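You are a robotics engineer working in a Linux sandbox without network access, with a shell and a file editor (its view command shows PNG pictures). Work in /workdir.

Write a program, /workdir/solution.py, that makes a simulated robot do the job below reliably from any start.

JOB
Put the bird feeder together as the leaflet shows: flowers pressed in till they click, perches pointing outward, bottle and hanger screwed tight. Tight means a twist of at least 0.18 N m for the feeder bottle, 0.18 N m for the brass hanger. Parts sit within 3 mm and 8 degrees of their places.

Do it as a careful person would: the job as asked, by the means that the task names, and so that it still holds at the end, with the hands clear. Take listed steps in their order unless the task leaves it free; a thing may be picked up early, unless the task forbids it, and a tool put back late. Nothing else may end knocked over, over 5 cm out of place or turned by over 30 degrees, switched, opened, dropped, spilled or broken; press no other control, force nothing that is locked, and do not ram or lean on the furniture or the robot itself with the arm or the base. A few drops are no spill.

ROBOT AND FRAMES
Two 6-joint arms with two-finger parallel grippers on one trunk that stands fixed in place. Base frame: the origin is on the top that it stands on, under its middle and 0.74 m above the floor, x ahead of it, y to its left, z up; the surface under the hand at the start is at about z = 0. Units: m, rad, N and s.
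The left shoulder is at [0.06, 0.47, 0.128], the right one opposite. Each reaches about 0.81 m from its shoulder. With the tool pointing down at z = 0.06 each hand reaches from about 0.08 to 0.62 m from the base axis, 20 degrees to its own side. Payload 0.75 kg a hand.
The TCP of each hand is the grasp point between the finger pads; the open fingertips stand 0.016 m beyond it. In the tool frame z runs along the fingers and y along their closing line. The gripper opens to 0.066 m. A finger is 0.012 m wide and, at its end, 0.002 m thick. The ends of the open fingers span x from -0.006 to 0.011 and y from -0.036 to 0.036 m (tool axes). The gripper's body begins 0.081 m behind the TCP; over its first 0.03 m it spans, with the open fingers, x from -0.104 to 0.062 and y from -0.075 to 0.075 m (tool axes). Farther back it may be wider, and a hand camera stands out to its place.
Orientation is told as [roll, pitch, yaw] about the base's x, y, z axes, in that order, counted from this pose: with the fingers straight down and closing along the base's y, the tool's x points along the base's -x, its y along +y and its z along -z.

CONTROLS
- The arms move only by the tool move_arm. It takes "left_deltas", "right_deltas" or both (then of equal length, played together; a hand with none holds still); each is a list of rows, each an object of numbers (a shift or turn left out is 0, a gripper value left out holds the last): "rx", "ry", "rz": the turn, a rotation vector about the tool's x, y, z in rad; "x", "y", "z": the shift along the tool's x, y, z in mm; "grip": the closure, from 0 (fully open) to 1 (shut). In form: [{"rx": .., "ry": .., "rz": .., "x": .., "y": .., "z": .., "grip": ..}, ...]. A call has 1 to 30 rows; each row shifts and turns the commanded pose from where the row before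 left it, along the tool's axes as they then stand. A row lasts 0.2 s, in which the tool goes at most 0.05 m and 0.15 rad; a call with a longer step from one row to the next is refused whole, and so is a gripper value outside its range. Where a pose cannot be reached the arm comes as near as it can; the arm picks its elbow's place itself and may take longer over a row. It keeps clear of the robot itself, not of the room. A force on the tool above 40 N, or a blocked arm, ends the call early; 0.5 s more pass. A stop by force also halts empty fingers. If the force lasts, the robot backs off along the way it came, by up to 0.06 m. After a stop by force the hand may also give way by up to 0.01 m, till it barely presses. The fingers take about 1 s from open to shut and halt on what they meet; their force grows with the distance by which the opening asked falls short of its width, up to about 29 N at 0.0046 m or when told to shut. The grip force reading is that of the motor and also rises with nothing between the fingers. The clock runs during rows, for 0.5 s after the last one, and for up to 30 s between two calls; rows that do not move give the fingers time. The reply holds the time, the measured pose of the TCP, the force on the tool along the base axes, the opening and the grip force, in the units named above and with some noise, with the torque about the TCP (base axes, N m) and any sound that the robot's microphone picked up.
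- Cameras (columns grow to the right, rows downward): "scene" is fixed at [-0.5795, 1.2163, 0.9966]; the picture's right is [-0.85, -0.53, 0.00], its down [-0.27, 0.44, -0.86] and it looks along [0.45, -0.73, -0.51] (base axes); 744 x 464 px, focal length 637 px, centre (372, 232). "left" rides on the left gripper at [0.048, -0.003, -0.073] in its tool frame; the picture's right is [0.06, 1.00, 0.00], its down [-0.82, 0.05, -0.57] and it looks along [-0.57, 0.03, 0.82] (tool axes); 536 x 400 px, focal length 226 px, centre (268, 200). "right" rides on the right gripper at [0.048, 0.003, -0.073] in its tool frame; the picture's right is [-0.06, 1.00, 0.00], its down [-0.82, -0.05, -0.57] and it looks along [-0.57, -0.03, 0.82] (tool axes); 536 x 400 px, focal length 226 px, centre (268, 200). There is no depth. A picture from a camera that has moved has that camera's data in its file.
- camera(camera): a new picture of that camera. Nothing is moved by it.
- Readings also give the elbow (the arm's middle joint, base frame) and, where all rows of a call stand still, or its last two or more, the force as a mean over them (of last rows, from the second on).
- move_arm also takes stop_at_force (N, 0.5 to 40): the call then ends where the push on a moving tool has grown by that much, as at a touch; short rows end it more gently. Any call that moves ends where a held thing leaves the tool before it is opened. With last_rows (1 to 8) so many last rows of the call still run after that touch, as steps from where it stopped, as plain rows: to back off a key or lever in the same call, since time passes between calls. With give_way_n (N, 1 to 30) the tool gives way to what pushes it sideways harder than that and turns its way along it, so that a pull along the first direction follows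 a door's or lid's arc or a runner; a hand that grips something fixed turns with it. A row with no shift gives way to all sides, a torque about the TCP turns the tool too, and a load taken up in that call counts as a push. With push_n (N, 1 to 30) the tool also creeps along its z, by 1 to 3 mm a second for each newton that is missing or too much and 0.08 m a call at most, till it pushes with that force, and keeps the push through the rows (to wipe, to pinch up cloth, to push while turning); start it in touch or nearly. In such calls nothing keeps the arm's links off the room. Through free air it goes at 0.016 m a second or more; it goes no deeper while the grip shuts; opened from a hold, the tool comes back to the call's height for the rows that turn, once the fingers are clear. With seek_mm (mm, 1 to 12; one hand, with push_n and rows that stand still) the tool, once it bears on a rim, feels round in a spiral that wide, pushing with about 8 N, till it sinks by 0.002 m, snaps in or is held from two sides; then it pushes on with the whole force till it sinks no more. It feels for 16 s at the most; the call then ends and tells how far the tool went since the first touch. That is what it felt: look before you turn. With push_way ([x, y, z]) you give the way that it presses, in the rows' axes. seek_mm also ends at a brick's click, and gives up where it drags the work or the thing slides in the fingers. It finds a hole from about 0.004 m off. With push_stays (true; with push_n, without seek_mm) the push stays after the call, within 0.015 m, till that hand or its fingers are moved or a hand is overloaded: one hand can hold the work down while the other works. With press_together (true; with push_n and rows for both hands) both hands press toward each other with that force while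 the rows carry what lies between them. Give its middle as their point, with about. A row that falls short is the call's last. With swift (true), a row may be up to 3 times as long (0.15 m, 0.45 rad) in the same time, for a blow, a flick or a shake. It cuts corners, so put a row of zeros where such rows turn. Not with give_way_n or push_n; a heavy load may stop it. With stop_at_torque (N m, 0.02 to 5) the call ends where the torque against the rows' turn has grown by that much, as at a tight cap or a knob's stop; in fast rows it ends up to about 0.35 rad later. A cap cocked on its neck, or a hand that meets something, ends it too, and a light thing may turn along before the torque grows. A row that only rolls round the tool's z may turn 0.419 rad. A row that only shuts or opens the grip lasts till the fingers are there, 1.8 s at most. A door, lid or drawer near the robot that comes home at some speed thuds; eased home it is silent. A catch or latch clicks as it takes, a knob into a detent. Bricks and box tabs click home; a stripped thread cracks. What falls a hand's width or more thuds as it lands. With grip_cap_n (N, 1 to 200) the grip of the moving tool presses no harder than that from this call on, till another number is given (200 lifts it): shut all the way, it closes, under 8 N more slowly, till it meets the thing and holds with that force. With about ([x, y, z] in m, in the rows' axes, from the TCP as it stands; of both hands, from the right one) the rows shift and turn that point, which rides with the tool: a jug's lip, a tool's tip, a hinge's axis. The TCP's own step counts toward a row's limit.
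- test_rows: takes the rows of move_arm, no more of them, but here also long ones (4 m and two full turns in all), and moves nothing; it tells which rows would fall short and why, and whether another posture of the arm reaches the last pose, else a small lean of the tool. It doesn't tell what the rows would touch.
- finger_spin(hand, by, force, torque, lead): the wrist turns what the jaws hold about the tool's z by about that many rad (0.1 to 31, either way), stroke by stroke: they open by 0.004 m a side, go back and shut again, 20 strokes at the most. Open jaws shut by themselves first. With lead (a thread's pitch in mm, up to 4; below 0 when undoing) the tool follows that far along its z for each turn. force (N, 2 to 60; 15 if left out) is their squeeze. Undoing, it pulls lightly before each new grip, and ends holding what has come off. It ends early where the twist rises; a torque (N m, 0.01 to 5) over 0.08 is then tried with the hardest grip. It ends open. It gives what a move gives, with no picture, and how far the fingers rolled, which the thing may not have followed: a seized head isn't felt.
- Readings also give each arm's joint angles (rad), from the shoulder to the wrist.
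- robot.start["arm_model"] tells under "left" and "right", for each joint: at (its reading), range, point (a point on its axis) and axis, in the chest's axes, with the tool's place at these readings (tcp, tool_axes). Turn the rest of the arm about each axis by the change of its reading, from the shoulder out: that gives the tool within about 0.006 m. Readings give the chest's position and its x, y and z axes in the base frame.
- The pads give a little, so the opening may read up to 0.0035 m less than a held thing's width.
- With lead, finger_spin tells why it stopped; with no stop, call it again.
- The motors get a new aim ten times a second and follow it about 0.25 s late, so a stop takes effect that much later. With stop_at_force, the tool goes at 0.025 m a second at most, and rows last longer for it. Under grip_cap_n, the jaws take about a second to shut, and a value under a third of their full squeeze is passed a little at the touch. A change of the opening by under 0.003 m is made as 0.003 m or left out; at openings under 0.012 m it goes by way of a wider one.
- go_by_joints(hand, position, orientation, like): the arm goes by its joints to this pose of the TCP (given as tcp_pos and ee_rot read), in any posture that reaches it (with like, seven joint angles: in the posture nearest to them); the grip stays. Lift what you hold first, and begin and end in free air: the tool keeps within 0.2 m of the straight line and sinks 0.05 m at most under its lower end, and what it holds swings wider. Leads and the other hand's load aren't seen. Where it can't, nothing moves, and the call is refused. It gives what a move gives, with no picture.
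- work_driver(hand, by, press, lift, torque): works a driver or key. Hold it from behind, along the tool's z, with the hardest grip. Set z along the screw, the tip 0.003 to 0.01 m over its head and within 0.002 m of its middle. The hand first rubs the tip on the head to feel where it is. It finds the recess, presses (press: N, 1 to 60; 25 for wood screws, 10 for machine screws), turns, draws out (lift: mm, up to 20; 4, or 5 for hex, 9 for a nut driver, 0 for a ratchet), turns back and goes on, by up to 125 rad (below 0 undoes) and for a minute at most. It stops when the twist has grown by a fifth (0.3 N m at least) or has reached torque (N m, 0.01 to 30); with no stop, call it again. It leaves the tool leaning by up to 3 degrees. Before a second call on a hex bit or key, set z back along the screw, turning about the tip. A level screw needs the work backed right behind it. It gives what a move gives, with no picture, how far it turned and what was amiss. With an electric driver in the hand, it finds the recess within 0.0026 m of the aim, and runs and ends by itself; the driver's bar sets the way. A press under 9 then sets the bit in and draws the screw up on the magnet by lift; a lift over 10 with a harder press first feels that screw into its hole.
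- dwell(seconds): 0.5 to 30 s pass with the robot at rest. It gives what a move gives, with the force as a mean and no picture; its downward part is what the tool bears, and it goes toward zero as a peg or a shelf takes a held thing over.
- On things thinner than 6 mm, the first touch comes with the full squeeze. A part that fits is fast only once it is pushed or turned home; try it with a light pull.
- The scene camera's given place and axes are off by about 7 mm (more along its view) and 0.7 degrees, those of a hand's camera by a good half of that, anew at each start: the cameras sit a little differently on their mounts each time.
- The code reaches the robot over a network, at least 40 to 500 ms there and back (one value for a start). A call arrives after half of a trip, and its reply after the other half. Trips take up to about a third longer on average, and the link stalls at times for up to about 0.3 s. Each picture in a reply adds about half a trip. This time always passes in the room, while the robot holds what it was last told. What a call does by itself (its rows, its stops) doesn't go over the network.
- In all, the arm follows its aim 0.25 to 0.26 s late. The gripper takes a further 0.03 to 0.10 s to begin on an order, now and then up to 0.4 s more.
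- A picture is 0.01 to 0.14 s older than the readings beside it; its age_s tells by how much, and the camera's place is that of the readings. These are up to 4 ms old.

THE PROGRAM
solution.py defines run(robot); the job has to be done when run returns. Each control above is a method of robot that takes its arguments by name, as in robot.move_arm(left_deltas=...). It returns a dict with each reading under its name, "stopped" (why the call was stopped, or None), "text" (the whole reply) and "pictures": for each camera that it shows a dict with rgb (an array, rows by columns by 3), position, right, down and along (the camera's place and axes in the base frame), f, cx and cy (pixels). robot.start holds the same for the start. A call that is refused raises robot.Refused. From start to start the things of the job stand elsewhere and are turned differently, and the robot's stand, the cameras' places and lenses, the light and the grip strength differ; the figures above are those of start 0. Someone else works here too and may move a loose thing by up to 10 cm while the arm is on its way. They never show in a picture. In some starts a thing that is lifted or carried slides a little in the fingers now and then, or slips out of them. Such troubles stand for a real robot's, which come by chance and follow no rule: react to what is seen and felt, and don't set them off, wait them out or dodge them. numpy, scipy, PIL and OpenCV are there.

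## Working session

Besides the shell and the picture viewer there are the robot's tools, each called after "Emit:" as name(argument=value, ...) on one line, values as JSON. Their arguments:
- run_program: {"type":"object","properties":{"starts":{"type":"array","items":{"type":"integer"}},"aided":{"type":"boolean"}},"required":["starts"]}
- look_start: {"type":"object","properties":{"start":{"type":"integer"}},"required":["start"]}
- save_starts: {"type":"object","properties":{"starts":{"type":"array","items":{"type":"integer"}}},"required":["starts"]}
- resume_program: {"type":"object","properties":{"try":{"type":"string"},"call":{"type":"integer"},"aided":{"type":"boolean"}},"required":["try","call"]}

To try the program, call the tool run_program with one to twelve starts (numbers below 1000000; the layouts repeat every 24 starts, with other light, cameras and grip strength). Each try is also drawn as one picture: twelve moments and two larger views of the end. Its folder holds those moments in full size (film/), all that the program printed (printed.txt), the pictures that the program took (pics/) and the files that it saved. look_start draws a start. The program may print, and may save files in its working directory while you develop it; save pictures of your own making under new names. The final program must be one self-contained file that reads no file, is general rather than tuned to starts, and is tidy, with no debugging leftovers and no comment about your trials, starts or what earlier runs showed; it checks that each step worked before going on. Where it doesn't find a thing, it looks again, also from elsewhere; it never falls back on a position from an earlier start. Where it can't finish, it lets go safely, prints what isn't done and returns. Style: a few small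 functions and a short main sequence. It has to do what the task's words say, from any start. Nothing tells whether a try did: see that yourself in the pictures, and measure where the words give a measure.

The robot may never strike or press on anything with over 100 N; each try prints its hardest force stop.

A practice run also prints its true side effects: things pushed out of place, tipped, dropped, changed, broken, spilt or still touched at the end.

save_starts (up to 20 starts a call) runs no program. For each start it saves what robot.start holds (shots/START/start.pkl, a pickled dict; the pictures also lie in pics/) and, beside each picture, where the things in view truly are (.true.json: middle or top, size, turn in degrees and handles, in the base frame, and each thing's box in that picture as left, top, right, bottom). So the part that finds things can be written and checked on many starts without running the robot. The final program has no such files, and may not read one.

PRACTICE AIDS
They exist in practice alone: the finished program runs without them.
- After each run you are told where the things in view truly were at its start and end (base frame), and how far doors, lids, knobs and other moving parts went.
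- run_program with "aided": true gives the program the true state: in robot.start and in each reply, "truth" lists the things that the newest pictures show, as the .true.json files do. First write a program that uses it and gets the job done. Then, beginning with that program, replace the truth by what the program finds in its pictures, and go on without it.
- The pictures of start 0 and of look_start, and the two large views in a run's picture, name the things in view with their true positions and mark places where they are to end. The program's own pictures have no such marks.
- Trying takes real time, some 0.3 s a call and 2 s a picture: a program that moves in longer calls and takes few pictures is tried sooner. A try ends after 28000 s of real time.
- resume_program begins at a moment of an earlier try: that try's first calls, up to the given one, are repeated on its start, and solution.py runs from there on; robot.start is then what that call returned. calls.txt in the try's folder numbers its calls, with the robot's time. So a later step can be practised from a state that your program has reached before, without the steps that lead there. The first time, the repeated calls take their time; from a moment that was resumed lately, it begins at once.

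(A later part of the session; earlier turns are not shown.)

```bash
cd /workdir; cat src/e_world.py src/f_look.py
```

```text
# ---------------------------------------------------------------- what is on the table

ON_TABLE = (4 * MM, 4 * MM, 1.5 * MM, 2 * DEG, 2 * DEG, 8 * DEG)
STANDING = (6 * MM, 6 * MM, 1 * MM, 0.5 * DEG, 0.5 * DEG, 8 * DEG)
ANYWHERE = (10 * MM, 10 * MM, 10 * MM, 5 * DEG, 5 * DEG, 8 * DEG)
PEG = 12.5 * MM                         # a perch may hang this far over a board's edge
SITE_RADIUS = 0.125                     # the room that the finished feeder needs
POST = lathe((40, 0), (40, 600))
FEET = pose([(0.06, 0.47, 0), (0.06, -0.47, 0)])
ROBOT = [lathe((55, 0), (55, 45))] + copies(
    FEET, lathe((108, 0), (108, 22)), lathe((70, 0), (70, 170)), box((-210, 0), (-75, 75), (0, 75)))
GUARDED = copies(       # the arms refuse to come any nearer to their own feet
    FEET, lathe((90, 0), (90, 170)), box((-210, 0), (-110, 110), (0, 150)))
WRIST = [box((-22, 22), (-77, 77), (-108, -60)), box((-38, 63), (-22, 22), (-110, -72)),
         apply(pose((-0.097, 0, -0.089), 25 * DEG * Y), box((0, 60), (-27, 27), (-33, 0))),
         lathe((42, -240), (42, -100), n=8)]


def blade_edges(opening_mm):
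    blades = [finger(side, opening_mm * MM)[0] for side in (1, -1)]
    return np.reshape([np.linspace(blade[:4], blade[4:], 14) for blade in blades], (-1, 3))


@functools.lru_cache(None)
def hand_points(opening_mm):
    """Points on the hand's surface in the tool's axes."""
    (blade, root), (blade2, root2) = (finger(side, opening_mm * MM) for side in (1, -1))
    tips = skin([blade, blade2], 4 * MM)
    return np.vstack([blade_edges(opening_mm), tips[tips[:, 2] > 0.008],
                      skin([blade, blade2, root, root2], 13 * MM), skin(WRIST, 22 * MM)])


class Relief:
    """The height of everything on the table, on a millimetre grid, widened by a margin."""
    CORNER = np.array([-0.25, -0.85])

    def __init__(self, pieces, margin_mm):
        heights = np.zeros((1700, 1200), np.float32)
        for piece in sorted(pieces, key=lambda piece: piece[:, 2].max()):
            cells = np.round((piece[:, :2] - self.CORNER) / MM).astype(np.int32)
            cv2.fillConvexPoly(heights, cv2.convexHull(cells), float(piece[:, 2].max()))
        size = (2 * margin_mm + 1,) * 2
        self.heights = cv2.dilate(heights, cv2.getStructuringElement(cv2.MORPH_ELLIPSE, size))

    def cells(self, points):
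        cells = ((points[..., :2] - self.CORNER) / MM + 0.5).astype(int)
        return cells[..., 1].clip(0, 1699), cells[..., 0].clip(0, 1199)

    def under(self, points):
        return self.heights[self.cells(points)]

    def room(self, points):
        """Level distances of points from the nearest thing."""
        free = (self.heights == 0).astype(np.uint8)
        return cv2.distanceTransform(free, cv2.DIST_L2, 5)[self.cells(points)] * MM

    def clearance(self, points):
        return (points[..., 2] - self.under(points)).min(-1)

    def arm_clearance(self, arm, q, points):
        """How far the forearm and some points that ride with the tool stay above things.

        The farther a point is from the fingertips, the more headroom it is given.
        """
        elbow, wrist, tool = (arm.base @ T for T in chain(q))
        forearm = np.linspace(elbow[..., :3, 3], wrist[..., :3, 3], 9, axis=-2)[..., 3:, :]
        forearm = np.concatenate([forearm + 0.03 * (side - Z) for side in (X, -X, Y, -Y)], -2)
        riding = apply(tool, points) - np.outer(0.06 * np.maximum(0.01 - points[:, 2], 0), Z)
        return np.minimum(self.clearance(riding), self.clearance(forearm))


class Part:
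    """A part's pose, with the support of the edges that gave it (0: a mere guess)."""

    def __init__(self, kind, T, support=0):
        self.kind, self.T, self.support = kind, T, support
        self.votes = 0      # how much the colours in all pictures speak for it

    @property
    def place(self):
        return apply(self.T, self.kind.centre)

    @property
    def body(self):
        return self.kind.pieces, self.T


def colour_within(picture, kind, T):
    """How well each pixel where a part should show has the part's colour."""
    return picture.colour(kind.colour)[picture.silhouette(kind.pieces, T) > picture.hidden]


def merit(fit, kind):
    """How strongly colour and edges speak for a fit; 0 if they do not."""
    colour = colour_within(fit.picture, kind, fit.T)
    if fit.quality < kind.clarity or not len(colour) or colour.mean() < 1 - 0.7 * fit.quality:
        return 0
    return max((colour - 0.4).sum() * fit.quality, 0)


def slide_onto(picture, kind, T, votes):
    """Shift a pose level with the table to where its silhouette collects the most votes."""
    mask = picture.silhouette(kind.pieces, T)
    x, y, w, h = cv2.boundingRect(mask)
    if min(w, h) < 3:
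        return 0, T
    slack = int(0.5 * max(w, h))
    window = cv2.getRectSubPix(votes, (w + 2 * slack, h + 2 * slack),
                               (x + (w - 1) / 2, y + (h - 1) / 2))
    scores = cv2.matchTemplate(window, mask[y:y + h, x:x + w].astype(np.float32), cv2.TM_CCORR)
    _, score, _, best = cv2.minMaxLoc(scores)
    centre = apply(T, kind.centre)
    pixel = picture.project(centre)[0] + best - slack
    return score, pose(picture.on_level(pixel, centre[2]) - centre) @ T


def recognise(picture, kind, place, floor=0, spread=ON_TABLE, likely=None):
    """The best fit of a part that lies near a place; a likely pose is given a head start."""
    votes = (2 * picture.colour(kind.colour) - 1) * (picture.hidden == 0)
    guesses = []
    for rest in kind.rests:
        poses = raised(kind.grounded(kind.headings(rest, 48 if kind is DISH else 24), place), floor)
        slid = [slide_onto(picture, kind, T, votes) for T in poses]
        slid.sort(key=lambda guess: -guess[0])
        opposite = [guess for guess in slid[2:] if norm(rotvec(inv(slid[0][1]) @ guess[1])) > 2.5]
        guesses += slid[:2] + opposite[:1]
    guesses = [T for score, T in sorted(guesses, key=lambda guess: -guess[0])[:6] if score > 0]
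    if likely is not None and norm(apply(likely, kind.centre) - place) < kind.radius:
        guesses.append(likely)
    fits = []
    for T in guesses:
        size = kind.radius * picture.f / picture.project(kind.centre, T)[1]
        fit = Fit(picture, kind, T, spread, max(size / 4, 5))
        fit.merit = merit(fit, kind) * (1.12 if T is likely else 1)
        fits += [fit] if fit.merit else []
    return max(fits, key=lambda fit: fit.merit, default=None)


def blobs(picture, kind):
    """Places on the table where a patch of a part's colour and rough size shows."""
    mask = ((picture.colour(kind.colour) > 0.5) > picture.hidden).astype(np.uint8)
    mask = cv2.morphologyEx(mask, cv2.MORPH_CLOSE, np.ones((3, 3)))
    n, labels, stats, middles = cv2.connectedComponentsWithStats(mask)
    for label in range(1, n):
        place = picture.on_level(middles[label], 0.015)
        scale = picture.project(place)[1] / picture.f / kind.radius
        if (0.2 < stats[label, cv2.CC_STAT_AREA] * scale ** 2 < 9
                and 0 < place[0] < 0.75 and abs(place[1]) < 0.68):
            brightness = np.median(picture.colour("brightness")[labels == label])
            if kind.brightness[0] < brightness < kind.brightness[1]:
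                yield place


def dish_guesses(picture):
    """Rough poses at which the dish covers much red and little table, whatever is on it."""
    votes = (picture.colour("red") - picture.colour("table")) * (picture.hidden == 0)
    for place in blobs(picture, DISH):
        for _ in range(2):
            poses = DISH.grounded(DISH.headings(UPRIGHT, 48), place)
            T = max((slide_onto(picture, DISH, T, votes) for T in poses), key=lambda guess: guess[0])[1]
            place = T[:3, 3]
        yield T


def find_holders(pictures):
    """The wooden boards, from a map of the table pieced together from pictures."""
    x, y = np.meshgrid(np.arange(0, 0.65, 0.003), np.arange(-0.65, 0.65, 0.003))
    points = np.dstack([x, y, np.full(x.shape, 0.017)])
    votes = np.zeros(x.shape)
    for picture in pictures:
        pixels = picture.project(points)[0]
        votes += (sample(picture.colour("wood"), pixels) - 0.4) * (sample(picture.hidden, pixels) == 0)
    wood = cv2.morphologyEx((votes > 0).astype(np.uint8), cv2.MORPH_CLOSE, np.ones((5, 5)))
    n, labels = cv2.connectedComponents(cv2.morphologyEx(wood, cv2.MORPH_OPEN, np.ones((11, 11))))
    for label in range(1, n):
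        frame = cv2.minAreaRect(points[labels == label][:, :2].astype(np.float32))
        if 0.07 < min(frame[1]) and max(frame[1]) < 0.25:
            yield np.array([(x, y, z) for x, y in cv2.boxPoints(frame) for z in (0, 0.018)])


def find_leaflet(pictures):
    """The leaflet, which leans back from its lower edge, as a row of boxes."""
    x, y, yaw = np.mgrid[0.35:0.8:0.01, -0.4:0.4:0.02, -0.5:0.51:0.07].reshape(3, -1)
    poses = pose(np.c_[x, y, 0 * x], np.outer(yaw, Z))
    across = np.linspace(-0.2, 0.2, 7)
    sheet = [(0.45 * up, side, 0.89 * up) for up in (0.008, 0.025, 0.06) for side in across]
    beside = [(-gap, side, 0) for gap in (0.008, 0.025) for side in across]
    beside += [(0.45 * up, side, 0.89 * up) for up in (0.008, 0.025, 0.06) for side in (-0.225, 0.225)]
    signs = np.r_[np.ones(len(sheet)), -np.ones(len(beside))]
    votes = np.zeros(len(poses))
    for picture in pictures:
        paper = (picture.colour("white") - picture.colour("table") + 1) * (picture.hidden == 0)
        paper = paper + picture.hidden - 1
        votes += sample(paper, picture.project(np.array(sheet + beside), poses)[0]) @ signs
    steps = [box((x - 15, 215), (-225, 225), (0, min(2 * x + 30, 280))) for x in range(0, 140, 15)]
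    return copies([poses[votes.argmax()]], *steps)


class World:
    """The two arms and all that is known of the table."""

    def __init__(self, robot):
        self.robot = robot
        self.arms = [Arm(robot, "left"), Arm(robot, "right")]
        self.arms[0].other, self.arms[1].other = self.arms[::-1]
        self.holders, self.leaflet = [], []
        self.dish = None
        self.site = None    # where the feeder is to be built
        self.loose = []     # parts on the table or in a hand
        self.fitted = []    # (kind, pose on the dish) of the parts that are in their places
        self.slack = None   # the kind of a fitted part that is not screwed tight yet
        self.setbacks = 0   # in the present step; each one makes the hands look from elsewhere
        self.attempt = []   # the tool pose at which the present try grips or sets down, if any
        self.mishaps = []   # such poses of the tries that failed, which plans then avoid

    def feeder(self):
        """The parts that are on the dish."""
        return [Part(kind, self.dish.T @ T) for kind, T in self.fitted]

    def relief(self, margin_mm, *leave_out, post=True):
        parts = list(self.loose)
        if self.dish and self.dish not in leave_out:
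            parts += [self.dish] + self.feeder()
        pieces = ROBOT + GUARDED + [POST] * post + self.holders + self.leaflet
        for part in parts:
            if part not in leave_out:
                pieces += copies([part.T], *part.kind.pieces)
        return Relief(pieces, margin_mm)

    def lacks(self, kind):
        """How many parts of a kind the feeder still lacks."""
        return kind.count - [fitted for fitted, _ in self.fitted].count(kind)

    def see_dish(self, picture):
        """Fit the dish and what is on it where it is thought to be, or else wherever it shows."""
        def refined(T):
            level = pose(T[:3, 3] * (1, 1, 0), np.arctan2(T[1, 0], T[0, 0]) * Z)
            reach = 24 if picture.eye[2, 3] < 0.16 else 12
            return Fit(picture, DISH, level, STANDING, reach, riders=self.fitted)

        picture = picture.without([part.body for part in self.loose])
        turns = [0] if self.lacks(BOTTLE) else np.arange(-30, 46, 15) * DEG   # screwing may turn it
        fits = [refined(self.dish.T @ turned(Z, turn)) for turn in turns if self.dish]
        if not self.dish:
            fits = [recognise(picture, DISH, place, spread=ANYWHERE) for place in blobs(picture, DISH)]
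        elif all(fit.quality < 0.35 for fit in fits):
            fits += [refined(T @ quarter) for T in dish_guesses(picture) for quarter in turned(Z, around(4))]
        fits = [fit for fit in fits if fit and fit.quality > 0.3 and fit.support > 60]
        return max(fits, key=lambda fit: fit.support, default=None)

    def track(self, picture, part):
        """Check a loose part against a picture: True if seen, False if gone, None if unclear."""
        kind = part.kind
        pixels, depth = picture.project(kind.skin, part.T)
        if depth.min() < 0.02 or picture.shows(pixels).mean() < 0.45:
            return None
        fit = Fit(picture, kind, part.T, ON_TABLE, max(0.007 * picture.f / depth.mean(), 5))
        if merit(fit, kind):
            if fit.support > 0.7 * part.support:
                part.T, part.support = fit.T, fit.support
            return True
        least = 0.45 if depth.mean() < 0.3 else 0.2     # small things fade with distance
        return False if colour_within(picture, kind, part.T).mean() < least else None

    def search(self, picture, kind, likely):
        """Fits of the parts of a kind that show in a picture and are not known yet."""
        known = self.loose + self.feeder() + ([self.dish] if kind is BOTTLE else [])
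        if kind in (FLOWER, HANGER):    # these may lie inside the seal
            known = [part for part in known if part.kind is not SEAL]
        fixed = ROBOT + [POST] + self.leaflet
        picture = picture.without([part.body for part in known] + [(fixed, UPRIGHT)])
        relief = Relief(self.holders + copies([self.dish.T], DISH.pieces[0]), 5)
        for place in blobs(picture, kind):
            top = float(relief.under(place))
            floors = {0, top, max(top - PEG, 0) if kind is PERCH else 0}
            for _ in range(kind.count):
                fits = [recognise(picture, kind, place, floor, likely=likely) for floor in floors]
                fits = sorted((fit for fit in fits if fit and fit.support > 15), key=lambda fit: fit.merit)
                if not fits:
                    break
                yield from fits
                picture = picture.without([(kind.pieces, fits[-1].T)])

    def update(self, pictures, sought=None):
        """Bring the loose parts up to date with some pictures; gives the newly found ones."""
        held = [arm.held.part for arm in self.arms if arm.held]
        for picture in pictures:
            self.loose = [part for part in self.loose
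                          if part in held or self.track(picture, part) is not False]
        known = list(self.loose)
        for kind in filter(self.lacks, LOOSE):
            # From above, these two look much the same when reversed, so a known pose is preferred.
            likely = sought.T if sought and sought.kind is kind and kind in (PERCH, BOTTLE) else None
            fits = [fit for picture in pictures for fit in self.search(picture, kind, likely)]
            found = [Part(kind, fit.T, fit.support) for fit in fits]
            parts = [part for part in self.loose if part.kind is kind]
            for picture, part in itertools.product(pictures, parts + found):
                colour = colour_within(picture, kind, part.T)
                part.votes += (colour - 0.4).sum() / (len(colour) + 200)
            for new, _ in sorted(zip(found, fits), key=lambda both: -both[0].votes ** 3 * both[1].merit):
                rivals = [part for part in parts + found if norm(part.place - new.place) < kind.radius]
                if not any(part in parts or 0.65 * part.votes > abs(new.votes) for part in rivals):
                    parts.append(new)
            parts.sort(key=lambda part: (part not in held, -part.votes))
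            self.loose = [part for part in self.loose if part.kind is not kind]
            self.loose += parts[:self.lacks(kind)]
        return [part for part in self.loose if part not in known]

    def renew(self, pictures, part):
        """Forget a loose part and find it afresh in some pictures; None if it does not show."""
        self.loose = [other for other in self.loose if other is not part]
        found = [new for new in self.update(pictures, part) if new.kind is part.kind]
        return min(found, key=lambda new: norm(new.place - part.place), default=None)


# ---------------------------------------------------------------- moving about and looking

SWEEP_SHIFTS = (0, 0.04, -0.04, 0.02)


def riding_points(arm):
    """Points on the hand and on what it holds, in the tool's axes."""
    points = hand_points(round(arm.opening / MM))
    if arm.held:
        points = np.vstack([points, apply(arm.held.T, arm.held.part.kind.skin)])
    return points


def route(arm, relief, goal):
    """Joint path to a pose: up, across as low as is clear, and down."""
    start, points, routes = arm.tool, riding_points(arm), []
    for level in min(start[2, 3], goal[2, 3]) + np.arange(0, 0.4, 0.02):
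        legs = []
        for T in (start, goal):
            rise = max(level - T[2, 3], 0)
            lifts = np.linspace(0, rise, int(rise / 0.025 + 1.99))
            q = arm.inverse(pose(np.outer(lifts, Z)) @ T)[0]
            legs.append(q.clip(LOWEST + arm.offset - 0.03, HIGHEST + arm.offset + 0.03))
        n = int(np.abs(legs[1][-1] - legs[0][-1]).max() / 0.03) + 2
        across = np.linspace(legs[0][-1], legs[1][-1], n)
        clearance = relief.arm_clearance(arm, across, points).min()
        pace = 3 if arm.held else 4
        routes.append((min(clearance, 0.02), -level,
                       np.vstack([legs[0][1:], across[pace:-1:pace], legs[1][::-1]])))
        if clearance > 0.02:
            break
    return max(routes, key=lambda route: route[:2])[2]


def travel(world, arm, goal):
    """Take a hand to a pose in free air; an idle other hand in its way goes home first."""
    other = arm.other
    if not other.held and other.miss(other.home) > 0.05:
        go(world, other, other.home)
    go(world, arm, goal)


def go(world, arm, goal):
    relief = world.relief(10, arm.held and arm.held.part, post=False)
    for lift in (0.01, 0.03, 0.03):
        if not arm.aim_known or (arm.played > 250 and not arm.held):
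            arm.jump(arm.inverse(raised(arm.tool, lift))[0])
        arm.trim *= 0.5
        path = route(arm, relief, goal)
        if arm.follow(path) and arm.miss(arm.forward(path[-1])) < 0.02:
            return
        arm.aim_known = False
    raise Setback(f"the {arm.name} arm is blocked on its way")


def viewpoints(world, arm, point, distance, headroom):
    """Free tool poses from which a point shows ahead of the fingers, with their joint angles."""
    leans = pose(turn=[(0, 0, 0)] + [(lean * np.cos(a), lean * np.sin(a), 0)
                                     for lean in (15 * DEG, 30 * DEG, 45 * DEG) for a in around(8)])
    turns = (leans[:, None] @ turned(Z, around(16)) @ DOWN).reshape(-1, 4, 4)
    sight = np.array([-np.sin(16 * DEG), 0, np.cos(16 * DEG)])
    poses = pose(point) @ turns @ pose(-arm.mount[:3, 3] - distance * sight)
    q, room = arm.inverse(poses)
    slant = np.arccos(np.clip(-turns[:, 2, :3] @ sight, -1, 1))
    free = (room > 0.1) & (slant < 45 * DEG) & (np.abs(q[:, 3]) < 1.3)
    free[free] = world.relief(20).arm_clearance(arm, q[free], hand_points(66)) > headroom
    return poses[free], q[free], slant[free]


def look_at(world, point, distance, nth=0, slant=0):
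    """A picture of a point, from the best place or from the nth of some other good ones."""
    choices = []
    for farther in (0, 0.05, 0.12):
        for arm in [arm for arm in world.arms if not arm.held]:
            for T, q, angle in zip(*viewpoints(world, arm, point, distance + farther, 0.03)):
                cost = 3 * abs(angle - slant) + 0.15 * np.abs(q - arm.q).sum() + 20 * farther
                choices.append((cost, arm, T))
    if not choices:
        raise Setback("there is no place to look from")
    choices.sort(key=lambda choice: choice[0])
    _, arm, T = choices[(11 * nth + 7 * world.setbacks) % len(choices)]
    arm.grip(WIDEST)
    travel(world, arm, T)
    return arm.picture()


def sweep(world, shift=0.0):
    """Pictures of the whole table from above."""
    pictures = []
    for arm in world.arms:
        arm.grip(WIDEST)
        side = np.sign(arm.base[1, 3]) * (0.25 + shift)
        for x, pitch in ((0.06, 0), (0.19, 0), (0.32, 0), (0.4, 8), (0.42, 24)):
            travel(world, arm, pose((x + shift, side, 0.31), -pitch * DEG * Y) @ DOWN)
            pictures.append(arm.picture())
    return pictures


def calibrate(world, pictures):
    """Find joint offsets and camera mounts that make pictures agree on the dish; gives those."""
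    def assume(x):
        for arm, values in zip(world.arms, x[:24].reshape(2, 12)):
            arm.offset, arm.mount = values[:6], arm.given_mount @ pose(values[6:9], values[9:])
        world.dish.T = pose(x[24:27], x[27] * Z)

    def errors(x, sightings):
        assume(x)
        rows = []
        for arm, reading, seen, weights in sightings:
            miss = inv(arm.forward(reading + arm.offset) @ arm.mount @ seen) @ world.dish.T
            row = weights @ np.r_[miss[:3, 3], rotvec(miss)]
            rows.append(row / (1 + row @ row / 25) ** 0.25)
        return np.concatenate(rows + [x / usual])

    usual = np.r_[([0.012, 0.008, 0.008, 0.05, 0.015, 0.07] + [0.003] * 3 + [0.005] * 3) * 2,
                  10, 10, 0.0005, 100]
    blur = np.diag([0.15 * MM] * 3 + [0.0015] * 3) ** 2
    x = np.r_[np.zeros(24), world.dish.T[:3, 3], np.arctan2(*world.dish.T[1::-1, 0])]
    for reach in (24, 12, 8):
        sightings = []
        for picture in pictures:
            fit = Fit(picture, DISH, world.dish.T, ANYWHERE, reach, world.dish.T)
            if fit.quality > 0.45 and fit.support > 80:
                doubt = 0.3 * inv(fit.information + np.eye(6)) + blur
                sightings.append((picture.arm, picture.reading, picture.view @ fit.T,
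                                  np.linalg.cholesky(inv(doubt)).T))
        x = least_squares(errors, x, args=(sightings,), x_scale=0.01, max_nfev=15).x
        assume(x)
        for picture in pictures:
            picture.place()
    fits = [Fit(picture, DISH, world.dish.T, ANYWHERE, 8, world.dish.T) for picture in pictures]
    return [fit.picture for fit in fits
            if fit.quality > 0.45 and norm((fit.T - world.dish.T)[:3, 3]) < 4 * MM]


def dish_views(world, arm, n):
    """Pictures of the dish from postures that differ as much as they can."""
    poses, q, _ = map(np.concatenate, zip(*[
        viewpoints(world, arm, world.dish.place, distance, 0.08) for distance in (0.2, 0.25, 0.3)]))
    chosen = [np.argmin(norm(q - np.median(q, axis=0), axis=1))]
    while len(chosen) < n:
        chosen.append(norm((q[:, None] - q[chosen]) * (2, 1, 1, 1, 1.5, 0.5), axis=2).min(1).argmax())
    for i in sorted(chosen, key=lambda i: q[i, 5]):
        travel(world, arm, poses[i])
        yield arm.picture()


def survey(world):
    """Find the dish, calibrate both arms on it, and find all else."""
    world.dish = None
    pictures = sweep(world, SWEEP_SHIFTS[world.setbacks % len(SWEEP_SHIFTS)])
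    fits = list(filter(None, [world.see_dish(picture) for picture in pictures]))
    if not fits:
        raise Setback("the dish is not to be seen")
    world.dish = Part(DISH, max(fits, key=lambda fit: fit.support).T)
    world.leaflet = find_leaflet(pictures)
    calibrate(world, pictures)
    views = [view for arm in world.arms for view in dish_views(world, arm, 7)]
    if len(set(views) - set(calibrate(world, pictures + views))) > 2:
        raise Setback("the pictures do not agree on where the dish is")
    world.leaflet = find_leaflet(pictures + views)
    world.holders = list(find_holders(pictures + views))
    world.update(pictures + views)
    world.update([look_at(world, choose_site(world)[0], 0.24, nth) for nth in range(2)])
    find_missing(world)


def find_missing(world):
    """Look over the table again, from other places, if a part is not accounted for."""
    if len(world.loose) < sum(map(world.lacks, LOOSE)):
        world.update(sweep(world, SWEEP_SHIFTS[(world.setbacks + 1) % len(SWEEP_SHIFTS)]))


def find_dish(world):
    """Look for the dish where it was last seen, then from farther off, then everywhere."""
    def pictures():
        for nth, distance in enumerate((0.22, 0.3, 0.3) if world.lacks(BOTTLE) else (0.34,) * 3):
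            yield look_at(world, world.dish.place, distance, nth)
        yield from sweep(world)

    for picture in pictures():
        if fit := world.see_dish(picture):
            world.dish.T = fit.T
            return picture
    raise Setback("the dish is not to be seen")


def inspect(world, part):
    """Find a loose part anew from close by; None if it is no longer near its place."""
    slants = (40 * DEG, 0) if part.kind is PERCH else (0,)
    for nth, farther in enumerate((0, 0.12, 0)):
        place, distance = part.place, 0.13 + 1.5 * part.kind.radius + farther
        part = world.renew([look_at(world, place, distance, nth, slant) for slant in slants], part) or part
        if part in world.loose and not farther and norm(part.place - place) < 0.04:
            break
    return part if part in world.loose else None


def find(world, kind):
    """The loose part of a kind to take next, just seen from close by.

    Parts next to the dish come first, then those that lie awkwardly, while most seats are free.
    """
    for shift in SWEEP_SHIFTS:
        for _ in range(kind.count + 1):
            parts = [part for part in world.loose if part.kind is kind]
            if parts:
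                part = min(parts, key=lambda part: (
                    norm(part.place - world.dish.place) > SITE_RADIUS + 0.04,
                    min(effort(world, part, part.T[None]).min(), 9) - 2 * (tilt(part.T) > 1)))
                if part := inspect(world, part):
                    return part
        find_dish(world)
        world.update(sweep(world, shift))
    raise Trouble(f"no {kind.name} is to be found")
```

```bash
cd /workdir; for r in runs/031_start1*; do echo "== $r"; grep -c . $r/calls.txt; grep "SETBACK\|TROUBLE" $r/out.txt; grep "tighten" $r/out.txt | cut -c1-200; grep "in place seal\|on seal" $r/out.txt; done
```

```text
== runs/031_start120
683
#659 tighten [232.77 -12.11 198.49] q5 1.438 F [-3.9, -10.5, 4.3] twist 0.195 open 0.025 26.9 brace [0.0, -0.1, 0.0]
#660 tighten [232.57 -12.21 198.31] q5 1.47 F [-2.9, -10.3, 5.9] twist 0.155 open 0.025 27.1 brace [-0.6, 0.3, -0.2]
#661 tighten [232.57 -12.01 197.51] q5 1.525 F [4.8, 12.4, 19.2] twist 0.134 open 0.025 27.6 brace [0.0, 0.6, -0.3]
#662 tighten [232.57 -12.11 197.11] q5 1.595 F [2.7, 7.1, 13.9] twist 0.114 open 0.0247 27.6 brace [-0.1, 0.9, -0.1]
#663 tighten [232.47 -12.21 196.82] q5 1.687 F [1.5, 7.7, 13.7] twist -0.027 open 0.0241 27.3 brace [0.4, 0.4, 0.5]
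#673 tighten [235.13 -14.7  194.78] q5 -1.746 F [-0.1, -5.4, 10.9] twist 0.261 open 0.0218 26.6 brace [-0.5, 0.0, 0.4]
#423 in place seal [-0.41  0.53  0.38] [ 0.33 -1.14 -0.29] 0.5 104 colour 0.66 dish 0.67
#424 in place seal [-0.41  0.54  0.46] [ 0.31 -0.64 -1.18] 0.49 101 colour 0.66 dish 0.67
== runs/031_start121
749
#211 SETBACK the flower is not where it was
#727 tighten [237.26 -15.48 200.03] q5 2.506 F [-2.9, -6.8, 5.3] twist 0.137 open 0.0244 20.4 brace [-0.2, -0.1, -0.3]
#728 tighten [237.26 -15.48 200.03] q5 2.546 F [-2.6, -7.1, 5.6] twist 0.197 open 0.0244 21.4 brace [0.1, 0.3, -0.2]
#729 tighten [237.26 -15.58 199.93] q5 2.586 F [-3.3, -6.7, 5.4] twist 0.197 open 0.0244 20.5 brace [0.5, 0.3, -0.2]
#730 tighten [237.26 -15.58 199.82] q5 2.631 F [-2.9, -5.2, 6.5] twist 0.266 open 0.0244 20.9 brace [0.1, 1.8, 0.9]
#731 tighten [237.36 -15.48 199.29] q5 2.67 F [-2.5, -4.7, 7.5] twist 0.244 open 0.0244 21.0 brace [0.4, -0.3, 0.3]
#434 in place seal [ 0.67 -0.52  9.11] [0.02 0.85 0.24] 0.25 53 colour 0.61 dish 0.55
#453 on seal [249.12 -22.    51.1 ] q5 -0.879 F [2.3, -4.6, 6.2] twist 0.006 open 0.038 0.1 brace [0.0, 0.7, 0.7]
#454 on seal [248.71 -21.4   49.42] q5 -0.88 F [-4.8, 16.1, 13.1] twist 0.015 open 0.038 0.0 brace [0.1, 0.1, 0.3]
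#458 in place seal [-0.61  0.22  0.96] [-1.75  0.15  0.5 ] 0.45 92 colour 0.66 dish 0.63
#459 in place seal [-0.63  0.21  0.98] [-1.8   0.22  0.56] 0.46 93 colour 0.66 dish 0.65
== runs/031_start122
659
#398 SETBACK the bottle slipped out of the fingers
#386 in place seal [0.41 0.58 0.41] [-0.13 -0.63  0.71] 0.47 109 colour 0.66 dish 0.62
#387 in place seal [0.39 0.56 0.43] [ 0.01 -0.67  0.97] 0.47 108 colour 0.66 dish 0.63
== runs/031_start123
716
#83 SETBACK the dish is not where it was
#477 SETBACK the bottle is not where it was
#442 in place seal [0.63 0.39 8.27] [ 0.11 -0.23  0.88] 0.25 56 colour 0.67 dish 0.59
#461 on seal [231.77 -58.78  49.02] q5 0.921 F [1.7, 3.2, 9.6] twist 0.064 open 0.038 0.0 brace [0.9, -0.3, -0.1]
#462 on seal [231.81 -58.69  48.8 ] q5 0.922 F [4.5, 9.3, 21.0] twist -0.008 open 0.0378 0.0 brace [0.0, -0.4, 0.3]
#466 in place seal [-1.06  0.16  0.47] [-1.03 -0.18 -0.67] 0.46 94 colour 0.65 dish 0.53
#467 in place seal [-1.06  0.21  0.54] [-0.95 -0.16 -1.17] 0.46 94 colour 0.66 dish 0.54
== runs/031_start124
697
#689 tighten [226.1  -14.69 199.22] q5 1.432 F [-2.4, -6.1, 8.5] twist 0.269 open 0.0246 29.4 brace [0.9, 0.4, 0.2]
#459 in place seal [ 0.05 -0.32  0.08] [-0.16 -0.49 -0.29] 0.53 108 colour 0.68 dish 0.61
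#460 in place seal [ 0.09 -0.31  0.08] [-0.11 -0.4  -0.83] 0.52 108 colour 0.68 dish 0.62
== runs/031_start125
1366
#287 SETBACK the left arm is blocked on its way
#491 SETBACK there is no way to move the perch
#509 SETBACK the right arm is blocked on its way
#524 SETBACK the right arm is blocked on its way
#639 SETBACK there is no way to move the perch
#756 SETBACK there is no way to move the perch
#862 SETBACK there is no way to move the perch
#967 SETBACK there is no way to move the perch
#1123 in place seal [0.14 0.02 0.3 ] [-0.37  0.22 -0.79] 0.46 97 colour 0.69 dish 0.63
#1124 in place seal [-0.02 -0.01  0.37] [-0.05 -0.5  -0.96] 0.5 106 colour 0.7 dish 0.63
== runs/031_start126
649
#400 in place seal [-0.27  0.63  1.26] [-0.08 -1.03  0.24] 0.49 111 colour 0.67 dish 0.57
#401 in place seal [-0.26  0.63  1.23] [-0.08 -1.13 -0.18] 0.5 111 colour 0.67 dish 0.58
== runs/031_start127
737
#455 SETBACK the bottle is not where it was
#448 in place seal [ 0.43 -0.24  0.04] [-0.05 -0.44  1.51] 0.47 106 colour 0.65 dish 0.57
#449 in place seal [ 0.41 -0.26  0.08] [ 0.09 -0.53  2.37] 0.47 108 colour 0.65 dish 0.59
== runs/031_start128
691
#401 in place seal [-0.34  0.08  0.27] [ 0.09 -0.06  0.13] 0.51 107 colour 0.68 dish 0.6
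#402 in place seal [-0.29  0.07  0.22] [ 0.18 -0.13 -0.26] 0.51 109 colour 0.68 dish 0.61
== runs/031_start129
734
#629 SETBACK the thread of the hanger does not take
#466 in place seal [-0.44 -0.39  0.35] [ 0.1  -1.42  1.36] 0.46 101 colour 0.65 dish 0.59
#467 in place seal [-0.46 -0.43  0.39] [ 0.16 -1.32  0.51] 0.47 101 colour 0.65 dish 0.59
== runs/031_start130
710
#702 tighten [229.74 -10.85 200.1 ] q5 1.43 F [0.0, -2.0, 12.5] twist 0.317 open 0.0245 31.5 brace [-0.1, -0.9, -0.5]
#450 in place seal [-0.47 -0.21  0.34] [ 0.26 -1.32 -0.48] 0.51 117 colour 0.65 dish 0.67
#451 in place seal [-0.5  -0.23  0.28] [ 0.4  -1.8   0.01] 0.52 115 colour 0.65 dish 0.67
== runs/031_start131
847
#608 SETBACK the thread of the hanger does not take
#655 SETBACK there is no way to move the hanger
#674 SETBACK there is no way to move the hanger
#413 in place seal [ 0.46 -0.43  0.52] [ 0.05 -0.66  1.23] 0.45 102 colour 0.67 dish 0.66
#414 in place seal [ 0.45 -0.42  0.54] [ 0.12 -0.47  1.21] 0.45 104 colour 0.67 dish 0.67
```

```bash
cd /workdir; for r in runs/031_start1*; do echo "== $r"; awk '/regripped|stroke|tighten/{a[n++]=$0} /CHECK|checkpoint|moat0/{ if(n>0){for(i=n-3;i<n;i++)print a[i]; n=0; print "--"} } END{for(i=n-3;i<n;i++)print a[i]}' $r/out.txt | cut -c1-140; done; echo; sed -n '/#640/,$p' runs/031_start120/out.txt | cut -c1-160
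```

```text
== runs/031_start120
#510 stroke [229.59 -10.45 143.54] q5 -1.749 F [3.7, -10.4, 21.3] twist 0.066 open 0.0564 16.0 brace [0.5, -0.3, -1.0]
#511 stroke [229.5  -10.03 143.01] q5 -0.69 F [-3.9, 10.4, 8.0] twist 0.027 open 0.0564 15.6 brace [0.4, 0.4, -0.2]
#512 stroke [231.7   -9.35 142.55] q5 0.342 F [1.4, -4.8, 13.8] twist 0.584 open 0.0565 15.6 brace [-0.2, 0.0, -1.0]
--
#670 regripped [232.55 -12.8  199.31] q5 -2.803 F [-1.8, -1.2, 0.7] twist 0.0 open 0.0236 27.0 brace [0.4, 0.3, -0.2]
#672 stroke [235.12 -14.69 194.78] q5 -1.763 F [-3.2, -14.3, 2.3] twist 0.277 open 0.0218 27.0 brace [0.7, -0.6, 0.0]
#673 tighten [235.13 -14.7  194.78] q5 -1.746 F [-0.1, -5.4, 10.9] twist 0.261 open 0.0218 26.6 brace [-0.5, 0.0, 0.4]
== runs/031_start121
#560 stroke [250.53 -19.71 144.91] q5 -1.76 F [-3.9, -9.8, 9.0] twist 0.068 open 0.0562 20.5 brace [0.4, 0.4, 0.1]
#561 stroke [250.33 -20.01 144.5 ] q5 -0.693 F [-5.4, -12.4, 8.1] twist 0.055 open 0.0562 21.0 brace [0.1, -0.5, -0.1]
#562 stroke [246.66 -18.86 143.86] q5 0.334 F [-5.1, -11.9, 8.5] twist 0.553 open 0.0562 20.9 brace [0.9, 0.3, 0.1]
--
#731 tighten [237.36 -15.48 199.29] q5 2.67 F [-2.5, -4.7, 7.5] twist 0.244 open 0.0244 21.0 brace [0.4, -0.3, 0.3]
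#737 regripped [237.77 -15.98 200.87] q5 -2.797 F [3.5, 10.0, 2.5] twist -0.006 open 0.0244 21.2 brace [-0.7, 0.4, -0.8]
#739 stroke [239.31 -17.56 198.81] q5 -1.773 F [-4.7, -15.7, 2.4] twist 0.434 open 0.0236 20.5 brace [0.8, 0.6, 0.0]
== runs/031_start122
#510 stroke [225.83  -8.45 145.26] q5 -1.75 F [-1.7, 6.6, 9.9] twist 0.028 open 0.0564 18.3 brace [0.0, 0.3, 0.2]
#511 stroke [226.03  -8.85 144.57] q5 -0.687 F [-5.1, 14.8, 3.8] twist 0.074 open 0.0564 18.5 brace [0.3, 0.2, -0.3]
#512 stroke [225.43  -8.76 143.86] q5 0.343 F [0.0, -2.2, 12.3] twist 0.44 open 0.0564 18.1 brace [0.0, 0.6, 0.4]
--
#649 stroke [224.68  -8.41 198.38] q5 -0.692 F [-4.8, -14.1, 6.2] twist -0.002 open 0.0232 31.2 brace [-1.2, -0.7, -0.6]
#650 stroke [224.58  -8.41 198.08] q5 0.369 F [1.8, 6.0, 17.5] twist 0.055 open 0.0232 30.9 brace [-0.3, 0.4, -0.4]
#651 stroke [223.29  -7.9  196.99] q5 1.402 F [-2.9, -8.9, 7.6] twist 0.389 open 0.0242 30.8 brace [-1.0, 0.1, -0.7]
== runs/031_start123
#562 stroke [230.97 -57.96 142.61] q5 -1.757 F [0.4, 0.3, 13.5] twist 0.005 open 0.0563 17.2 brace [-0.1, -0.3, -0.6]
#563 stroke [230.46 -58.35 142.02] q5 -0.696 F [1.0, 2.0, 17.1] twist 0.027 open 0.0563 17.3 brace [-0.1, 0.6, -0.9]
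#564 stroke [229.07 -57.64 141.34] q5 0.34 F [-0.2, -3.1, 11.1] twist 0.468 open 0.0563 17.3 brace [1.0, 1.5, -0.1]
--
#706 stroke [229.06 -57.46 198.57] q5 -0.692 F [-3.3, -7.1, 8.7] twist 0.034 open 0.0248 28.5 brace [1.0, -0.6, -0.3]
#707 stroke [228.66 -57.35 198.29] q5 0.372 F [-2.1, -2.7, 12.4] twist 0.087 open 0.0248 28.7 brace [0.0, 0.2, 0.5]
#708 stroke [228.47 -56.74 195.4 ] q5 1.403 F [-0.9, -1.3, 8.2] twist 0.337 open 0.0234 28.8 brace [-0.6, -1.0, 0.0]
== runs/031_start124
#535 stroke [228.77 -15.91 142.23] q5 -1.749 F [-2.3, -6.5, 11.8] twist 0.076 open 0.0563 18.9 brace [0.5, 0.4, 0.2]
#536 stroke [228.57 -16.3  141.73] q5 -0.686 F [-2.1, -6.6, 9.6] twist 0.045 open 0.0563 18.6 brace [1.4, 0.0, 0.1]
#537 stroke [228.07 -16.2  140.93] q5 0.335 F [0.7, -1.3, 11.6] twist 0.541 open 0.0563 19.1 brace [1.1, -0.3, 0.9]
--
#687 stroke [227.7  -15.89 200.02] q5 0.367 F [-2.2, -6.9, 11.4] twist 0.028 open 0.0244 29.6 brace [-0.3, -0.2, 1.3]
#688 stroke [226.2  -14.79 199.22] q5 1.409 F [-2.4, -4.7, 8.2] twist 0.279 open 0.0249 29.3 brace [-0.4, -0.5, -0.8]
#689 tighten [226.1  -14.69 199.22] q5 1.432 F [-2.4, -6.1, 8.5] twist 0.269 open 0.0246 29.4 brace [0.9, 0.4, 0.2]
== runs/031_start125
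#1203 stroke [233.22  52.6  145.54] q5 -1.756 F [-3.3, 6.8, 10.8] twist 0.034 open 0.0568 17.4 brace [0.2, -0.8, 0.7]
#1204 stroke [233.32  53.71 145.23] q5 -0.697 F [0.5, 0.1, 15.5] twist 0.057 open 0.0568 17.8 brace [0.4, 0.0, 0.2]
#1205 stroke [234.41  52.92 144.65] q5 0.328 F [-0.6, 2.5, 11.7] twist 0.652 open 0.0568 17.1 brace [-0.3, 0.0, 0.4]
--
#1356 stroke [233.87  51.55 199.15] q5 -0.694 F [-0.3, -0.3, 15.4] twist 0.031 open 0.024 30.4 brace [-0.1, -1.1, -0.7]
#1357 stroke [234.76  52.66 198.76] q5 0.371 F [-4.5, 12.4, 7.1] twist 0.064 open 0.0238 29.6 brace [0.5, -0.4, -1.2]
#1358 stroke [236.37  52.38 198.08] q5 1.407 F [-1.6, 5.4, 8.5] twist 0.418 open 0.0243 29.5 brace [-0.4, -0.2, -0.4]
== runs/031_start126
#488 stroke [229.45 -15.91 145.18] q5 -1.752 F [0.8, -0.3, 12.6] twist 0.041 open 0.0569 18.5 brace [1.3, 0.9, 0.8]
#489 stroke [229.66 -15.71 144.7 ] q5 -0.689 F [2.3, 5.3, 14.7] twist 0.054 open 0.0569 18.4 brace [0.4, 0.5, 0.1]
#490 stroke [229.84 -16.33 143.84] q5 0.341 F [-0.5, 2.9, 11.8] twist 0.345 open 0.0571 18.8 brace [0.2, -0.2, 0.2]
--
#639 stroke [229.45 -16.18 201.09] q5 -0.693 F [0.7, 2.1, 12.2] twist 0.052 open 0.0241 33.1 brace [0.7, 0.0, 1.5]
#640 stroke [229.85 -16.18 200.8 ] q5 0.368 F [4.2, 14.6, 19.5] twist 0.075 open 0.0241 33.0 brace [-0.7, 0.8, -0.1]
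#641 stroke [229.12 -16.76 199.2 ] q5 1.403 F [2.6, 7.5, 12.9] twist 0.378 open 0.0246 32.7 brace [0.4, -0.2, -0.3]
== runs/031_start127
#558 stroke [229.69 -22.11 144.04] q5 -1.75 F [-0.4, 0.7, 16.0] twist 0.045 open 0.0568 17.7 brace [1.3, 0.3, -0.3]
#559 stroke [228.6  -22.92 143.56] q5 -0.691 F [0.8, -1.1, 15.9] twist 0.044 open 0.0568 17.5 brace [0.4, -0.1, -0.1]
#560 stroke [226.9  -21.83 141.74] q5 0.342 F [-2.6, -4.7, 10.1] twist 0.456 open 0.057 17.9 brace [0.3, 0.1, 0.0]
--
#726 stroke [228.77 -22.66 198.92] q5 -0.696 F [-1.1, -8.4, 10.4] twist 0.038 open 0.0238 32.0 brace [1.1, 0.7, -0.2]
#727 stroke [226.69 -22.66 198.73] q5 0.368 F [-5.9, -12.6, 7.8] twist 0.032 open 0.0238 31.6 brace [1.7, 0.0, -0.3]
#728 stroke [224.89 -20.37 197.67] q5 1.409 F [-3.5, -6.8, 6.6] twist 0.337 open 0.0242 32.0 brace [0.3, 0.2, -0.7]
== runs/031_start128
#498 stroke [222.45 -15.92 144.39] q5 -1.757 F [-1.7, -7.0, 12.2] twist 0.076 open 0.0571 18.7 brace [1.1, 0.4, 0.2]
#499 stroke [221.87 -16.63 144.29] q5 -0.691 F [-1.8, -7.7, 10.3] twist 0.094 open 0.0571 18.5 brace [1.5, 0.6, -0.1]
#500 stroke [219.57 -16.24 143.67] q5 0.331 F [-2.5, -7.7, 9.3] twist 0.686 open 0.0571 18.4 brace [-0.3, -0.3, 0.3]
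--
#680 stroke [219.81 -14.09 199.18] q5 -0.69 F [0.9, 2.4, 14.9] twist 0.028 open 0.0249 33.6 brace [-0.4, 0.4, 0.1]
#681 stroke [218.81 -14.09 198.97] q5 0.365 F [-1.5, -2.4, 13.0] twist 0.046 open 0.0249 33.0 brace [0.0, 0.2, 0.2]
#682 stroke [218.51 -13.68 196.28] q5 1.394 F [-1.6, -4.8, 9.2] twist 0.475 open 0.0232 32.4 brace [-0.6, 0.5, -0.9]
== runs/031_start129
#547 stroke [300.46  89.51 143.27] q5 -1.758 F [3.5, -4.7, 12.8] twist 0.071 open 0.0566 18.1 brace [-0.6, -0.3, -0.2]
#548 stroke [300.44  89.31 142.46] q5 -0.694 F [-4.8, 7.6, 3.9] twist 0.029 open 0.0566 18.1 brace [0.1, -0.1, 0.5]
#549 stroke [299.76  89.73 142.17] q5 0.343 F [3.1, -4.7, 11.4] twist 0.368 open 0.0566 18.5 brace [0.5, 0.0, 1.2]
--
#723 stroke [297.8   91.95 199.14] q5 -0.686 F [3.3, -3.7, 18.1] twist 0.059 open 0.0244 32.4 brace [0.8, 0.1, 0.4]
#724 stroke [297.4   91.76 198.93] q5 0.369 F [-5.1, 6.0, 5.9] twist 0.022 open 0.0244 33.6 brace [-1.0, 0.0, 0.9]
#725 stroke [297.19  91.87 198.23] q5 1.409 F [2.1, -4.8, 13.5] twist 0.386 open 0.0248 32.8 brace [0.1, -0.2, 1.2]
== runs/031_start130
#532 stroke [229.5  -10.43 145.85] q5 -1.749 F [-0.6, 4.2, 11.0] twist 0.071 open 0.0563 18.3 brace [0.0, -0.3, 0.4]
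#533 stroke [229.4  -10.73 145.45] q5 -0.688 F [0.7, -3.3, 13.6] twist 0.065 open 0.0563 18.7 brace [0.0, 0.6, 0.7]
#534 stroke [229.31  -9.33 144.54] q5 0.343 F [-1.8, 4.4, 10.1] twist 0.53 open 0.0563 18.7 brace [-0.3, -0.3, -0.2]
--
#700 stroke [229.43 -10.65 200.5 ] q5 0.369 F [-4.1, -11.0, 5.1] twist 0.055 open 0.0245 32.2 brace [0.0, 0.6, -0.4]
#701 stroke [229.74 -10.75 200.19] q5 1.408 F [6.2, 14.1, 23.1] twist 0.293 open 0.0248 31.9 brace [0.2, 0.4, -0.4]
#702 tighten [229.74 -10.85 200.1 ] q5 1.43 F [0.0, -2.0, 12.5] twist 0.317 open 0.0245 31.5 brace [-0.1, -0.9, -0.5]
== runs/031_start131
#507 stroke [200.12  46.82 144.34] q5 -1.76 F [-1.4, 5.4, 10.6] twist 0.029 open 0.0564 17.9 brace [0.7, 0.0, 0.0]
#508 stroke [200.34  47.13 143.73] q5 -0.698 F [-2.2, 5.3, 13.0] twist 0.047 open 0.0563 17.4 brace [-0.4, 1.0, -0.4]
#509 stroke [201.45  47.52 143.04] q5 0.343 F [-1.6, 3.4, 9.2] twist 0.494 open 0.0564 17.3 brace [0.0, 0.5, -0.2]
--
#835 stroke [204.28  45.05 201.56] q5 -0.689 F [-3.7, 7.9, 9.2] twist 0.044 open 0.0238 33.3 brace [1.0, 1.3, -0.6]
#836 stroke [205.71  45.96 201.18] q5 0.368 F [-3.1, 12.8, 9.6] twist 0.052 open 0.0237 33.2 brace [-0.3, -0.1, -0.5]
#837 stroke [207.98  45.13 200.52] q5 1.41 F [0.7, -1.2, 14.6] twist 0.376 open 0.0237 32.9 brace [0.3, 0.8, 0.7]
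```

```bash
cd /workdir; ls runs/031_start120; cat runs/031_start120/printed.txt | tail -30; cat dev/wrap.py
```

```text
calls.txt
ck_bottle0.pkl
ck_flower0.pkl
ck_flower1.pkl
ck_flower2.pkl
ck_flower3.pkl
ck_hanger0.pkl
ck_moat0.pkl
ck_perch0.pkl
ck_perch1.pkl
ck_perch2.pkl
ck_perch3.pkl
ck_seal0.pkl
film
film.png
fits.pkl
out.txt
pics
printed.txt
rec.pkl
solution.py
The feeder is put together.
calls 683 pics 119 t 1242.3 cpu 118 MB 283


# ================= development wrapper =================
import pickle as _pk, time as _time, traceback as _tb
np.set_printoptions(precision=2, suppress=True, linewidth=250)
_OUT = open('out.txt', 'w'); _LOG = []
def say(*a): print('#%d' % (len(_LOG) + _BASE[0]), *a, file=_OUT, flush=True)
class _Rec:
    def __init__(s, r): s._r = r; s.start = r.start; s.Refused = r.Refused; s.t = r.start['t']
    def __getattr__(s, n):
        f = getattr(s._r, n)
        def g(**k):
            try: d = f(**k)
            except s.Refused as e:
                _LOG.append((n, k, 'refused: %s' % e)); say('REFUSED', n, e); raise
            _LOG.append((n, k, d)); s.t = d.get('t', s.t)
            for l in d.get('text', '').split('\n'):
                if n != 'camera' and not l.startswith(('t:', 'left_', 'right_', 'chest', 'left joints', 'right joints', 'stops so far', 'stopped')): say('   TEXT', n, l)
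            if d.get('stopped'): say('STOP', n, d['stopped'])
            return d
        return g
def _dump(robot):
    def pack(d):
        if not isinstance(d, dict) or not d.get('pictures'): return d
        return {**d, 'pictures': {k: {**p, 'rgb': cv2.imencode('.png', np.ascontiguousarray(p['rgb']))[1]} for k, p in d['pictures'].items()}}
    _pk.dump((pack(robot.start), [(n, k, pack(d)) for n, k, d in _LOG]), open('rec.pkl', 'wb')); _pk.dump((_BASE[0], _FITS), open('fits.pkl', 'wb'))
class _Pick(_pk.Pickler):
    def persistent_id(s, o):
        if isinstance(o, _Rec): return ('robot',)
        if isinstance(o, Kind): return ('g', o.name.upper())
        if isinstance(o, type) and globals().get(o.__name__) is o: return ('g', o.__name__)
def checkpoint(name, *state):
    _Pick(open('ck_%s.pkl' % name, 'wb')).dump((len(_LOG) + _BASE[0], state)); say('CHECKPOINT', name, len(_LOG) + _BASE[0])
_BASE = [0]
def restore(robot, path):
    u = _pk.Unpickler(open('/workdir/runs/' + path, 'rb')); u.persistent_load = lambda p: robot if p[0] == 'robot' else globals()[p[1]]
    _BASE[0], state = u.load(); return state
_FITS = []
_pi, _fi = Picture.__init__, Fit.__init__
def _pinit(s, *a): _pi(s, *a); s.number = len(_LOG) + _BASE[0]
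def _finit(s, picture, kind, *a, **k):
    _fi(s, picture, kind, *a, **k)
    if s.quality > .3: _FITS.append((picture.number, kind.name, np.float32(picture.view @ s.T), s.quality, s.support))
Picture.__init__, Fit.__init__ = _pinit, _finit
_run = globals().get('run')
def run(robot):
    r = _Rec(robot); t0 = _time.process_time()
    try: globals().get('probe', _run)(r)
    except Exception: say(_tb.format_exc()); print(_tb.format_exc()[-600:])
    finally:
        _dump(robot); print('calls', len(_LOG), 'pics', sum(c[0] == 'camera' for c in _LOG), 't', r.t, 'cpu', round(_time.process_time() - t0), 'MB', __import__('resource').getrusage(0).ru_maxrss // 1000)
def side_view(w, arm, point, dist=0.10, lean=58):
    from scipy.spatial import cKDTree
    o = w.arms[arm is w.arms[0]]; e, wr, t = (o.base @ T for T in chain(o.q))
    tree = cKDTree(np.vstack([apply(t, hand_points(66)), np.linspace(e[:3,3], wr[:3,3], 20)])); d = point - arm.base[:3, 3]; c = []; rel = w.relief(10)
    for off in np.arange(-1.2, 1.21, .15):
        for dd in (dist, dist + .03, dist + .06):
            T = pose(point, (np.arctan2(d[1], d[0]) + off) * Z) @ turned(Y, -lean * DEG) @ DOWN @ pose(-dd * Z); far = T @ pose(-.1 * Z)
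            gap = min(tree.query(apply(U, hand_points(66)))[0].min() for U in (T, far))
            if min(arm.inverse(T)[1], arm.inverse(far)[1]) > .05 and gap > .03 and rel.arm_clearance(arm, arm.inverse(T)[0], hand_points(66)) > .01: c.append((dd - min(gap, .06) * .5, T, far))
    _, T, far = min(c, key=lambda x: x[0]); arm.grip(WIDEST); go(w, arm, far); arm.glide(T); return arm.picture()
def st(arm, tag):
    say(tag, arm.tool[:3, 3] * 1000, 'q5', round(arm.reading[5], 3), 'F', arm.reply[arm.name + '_ft_force'], 'twist', round(arm.twist, 3), 'open', arm.opening, arm.reply[arm.name + '_grasp_force'], 'brace', arm.reply[arm.other.name + '_ft_force'])
```

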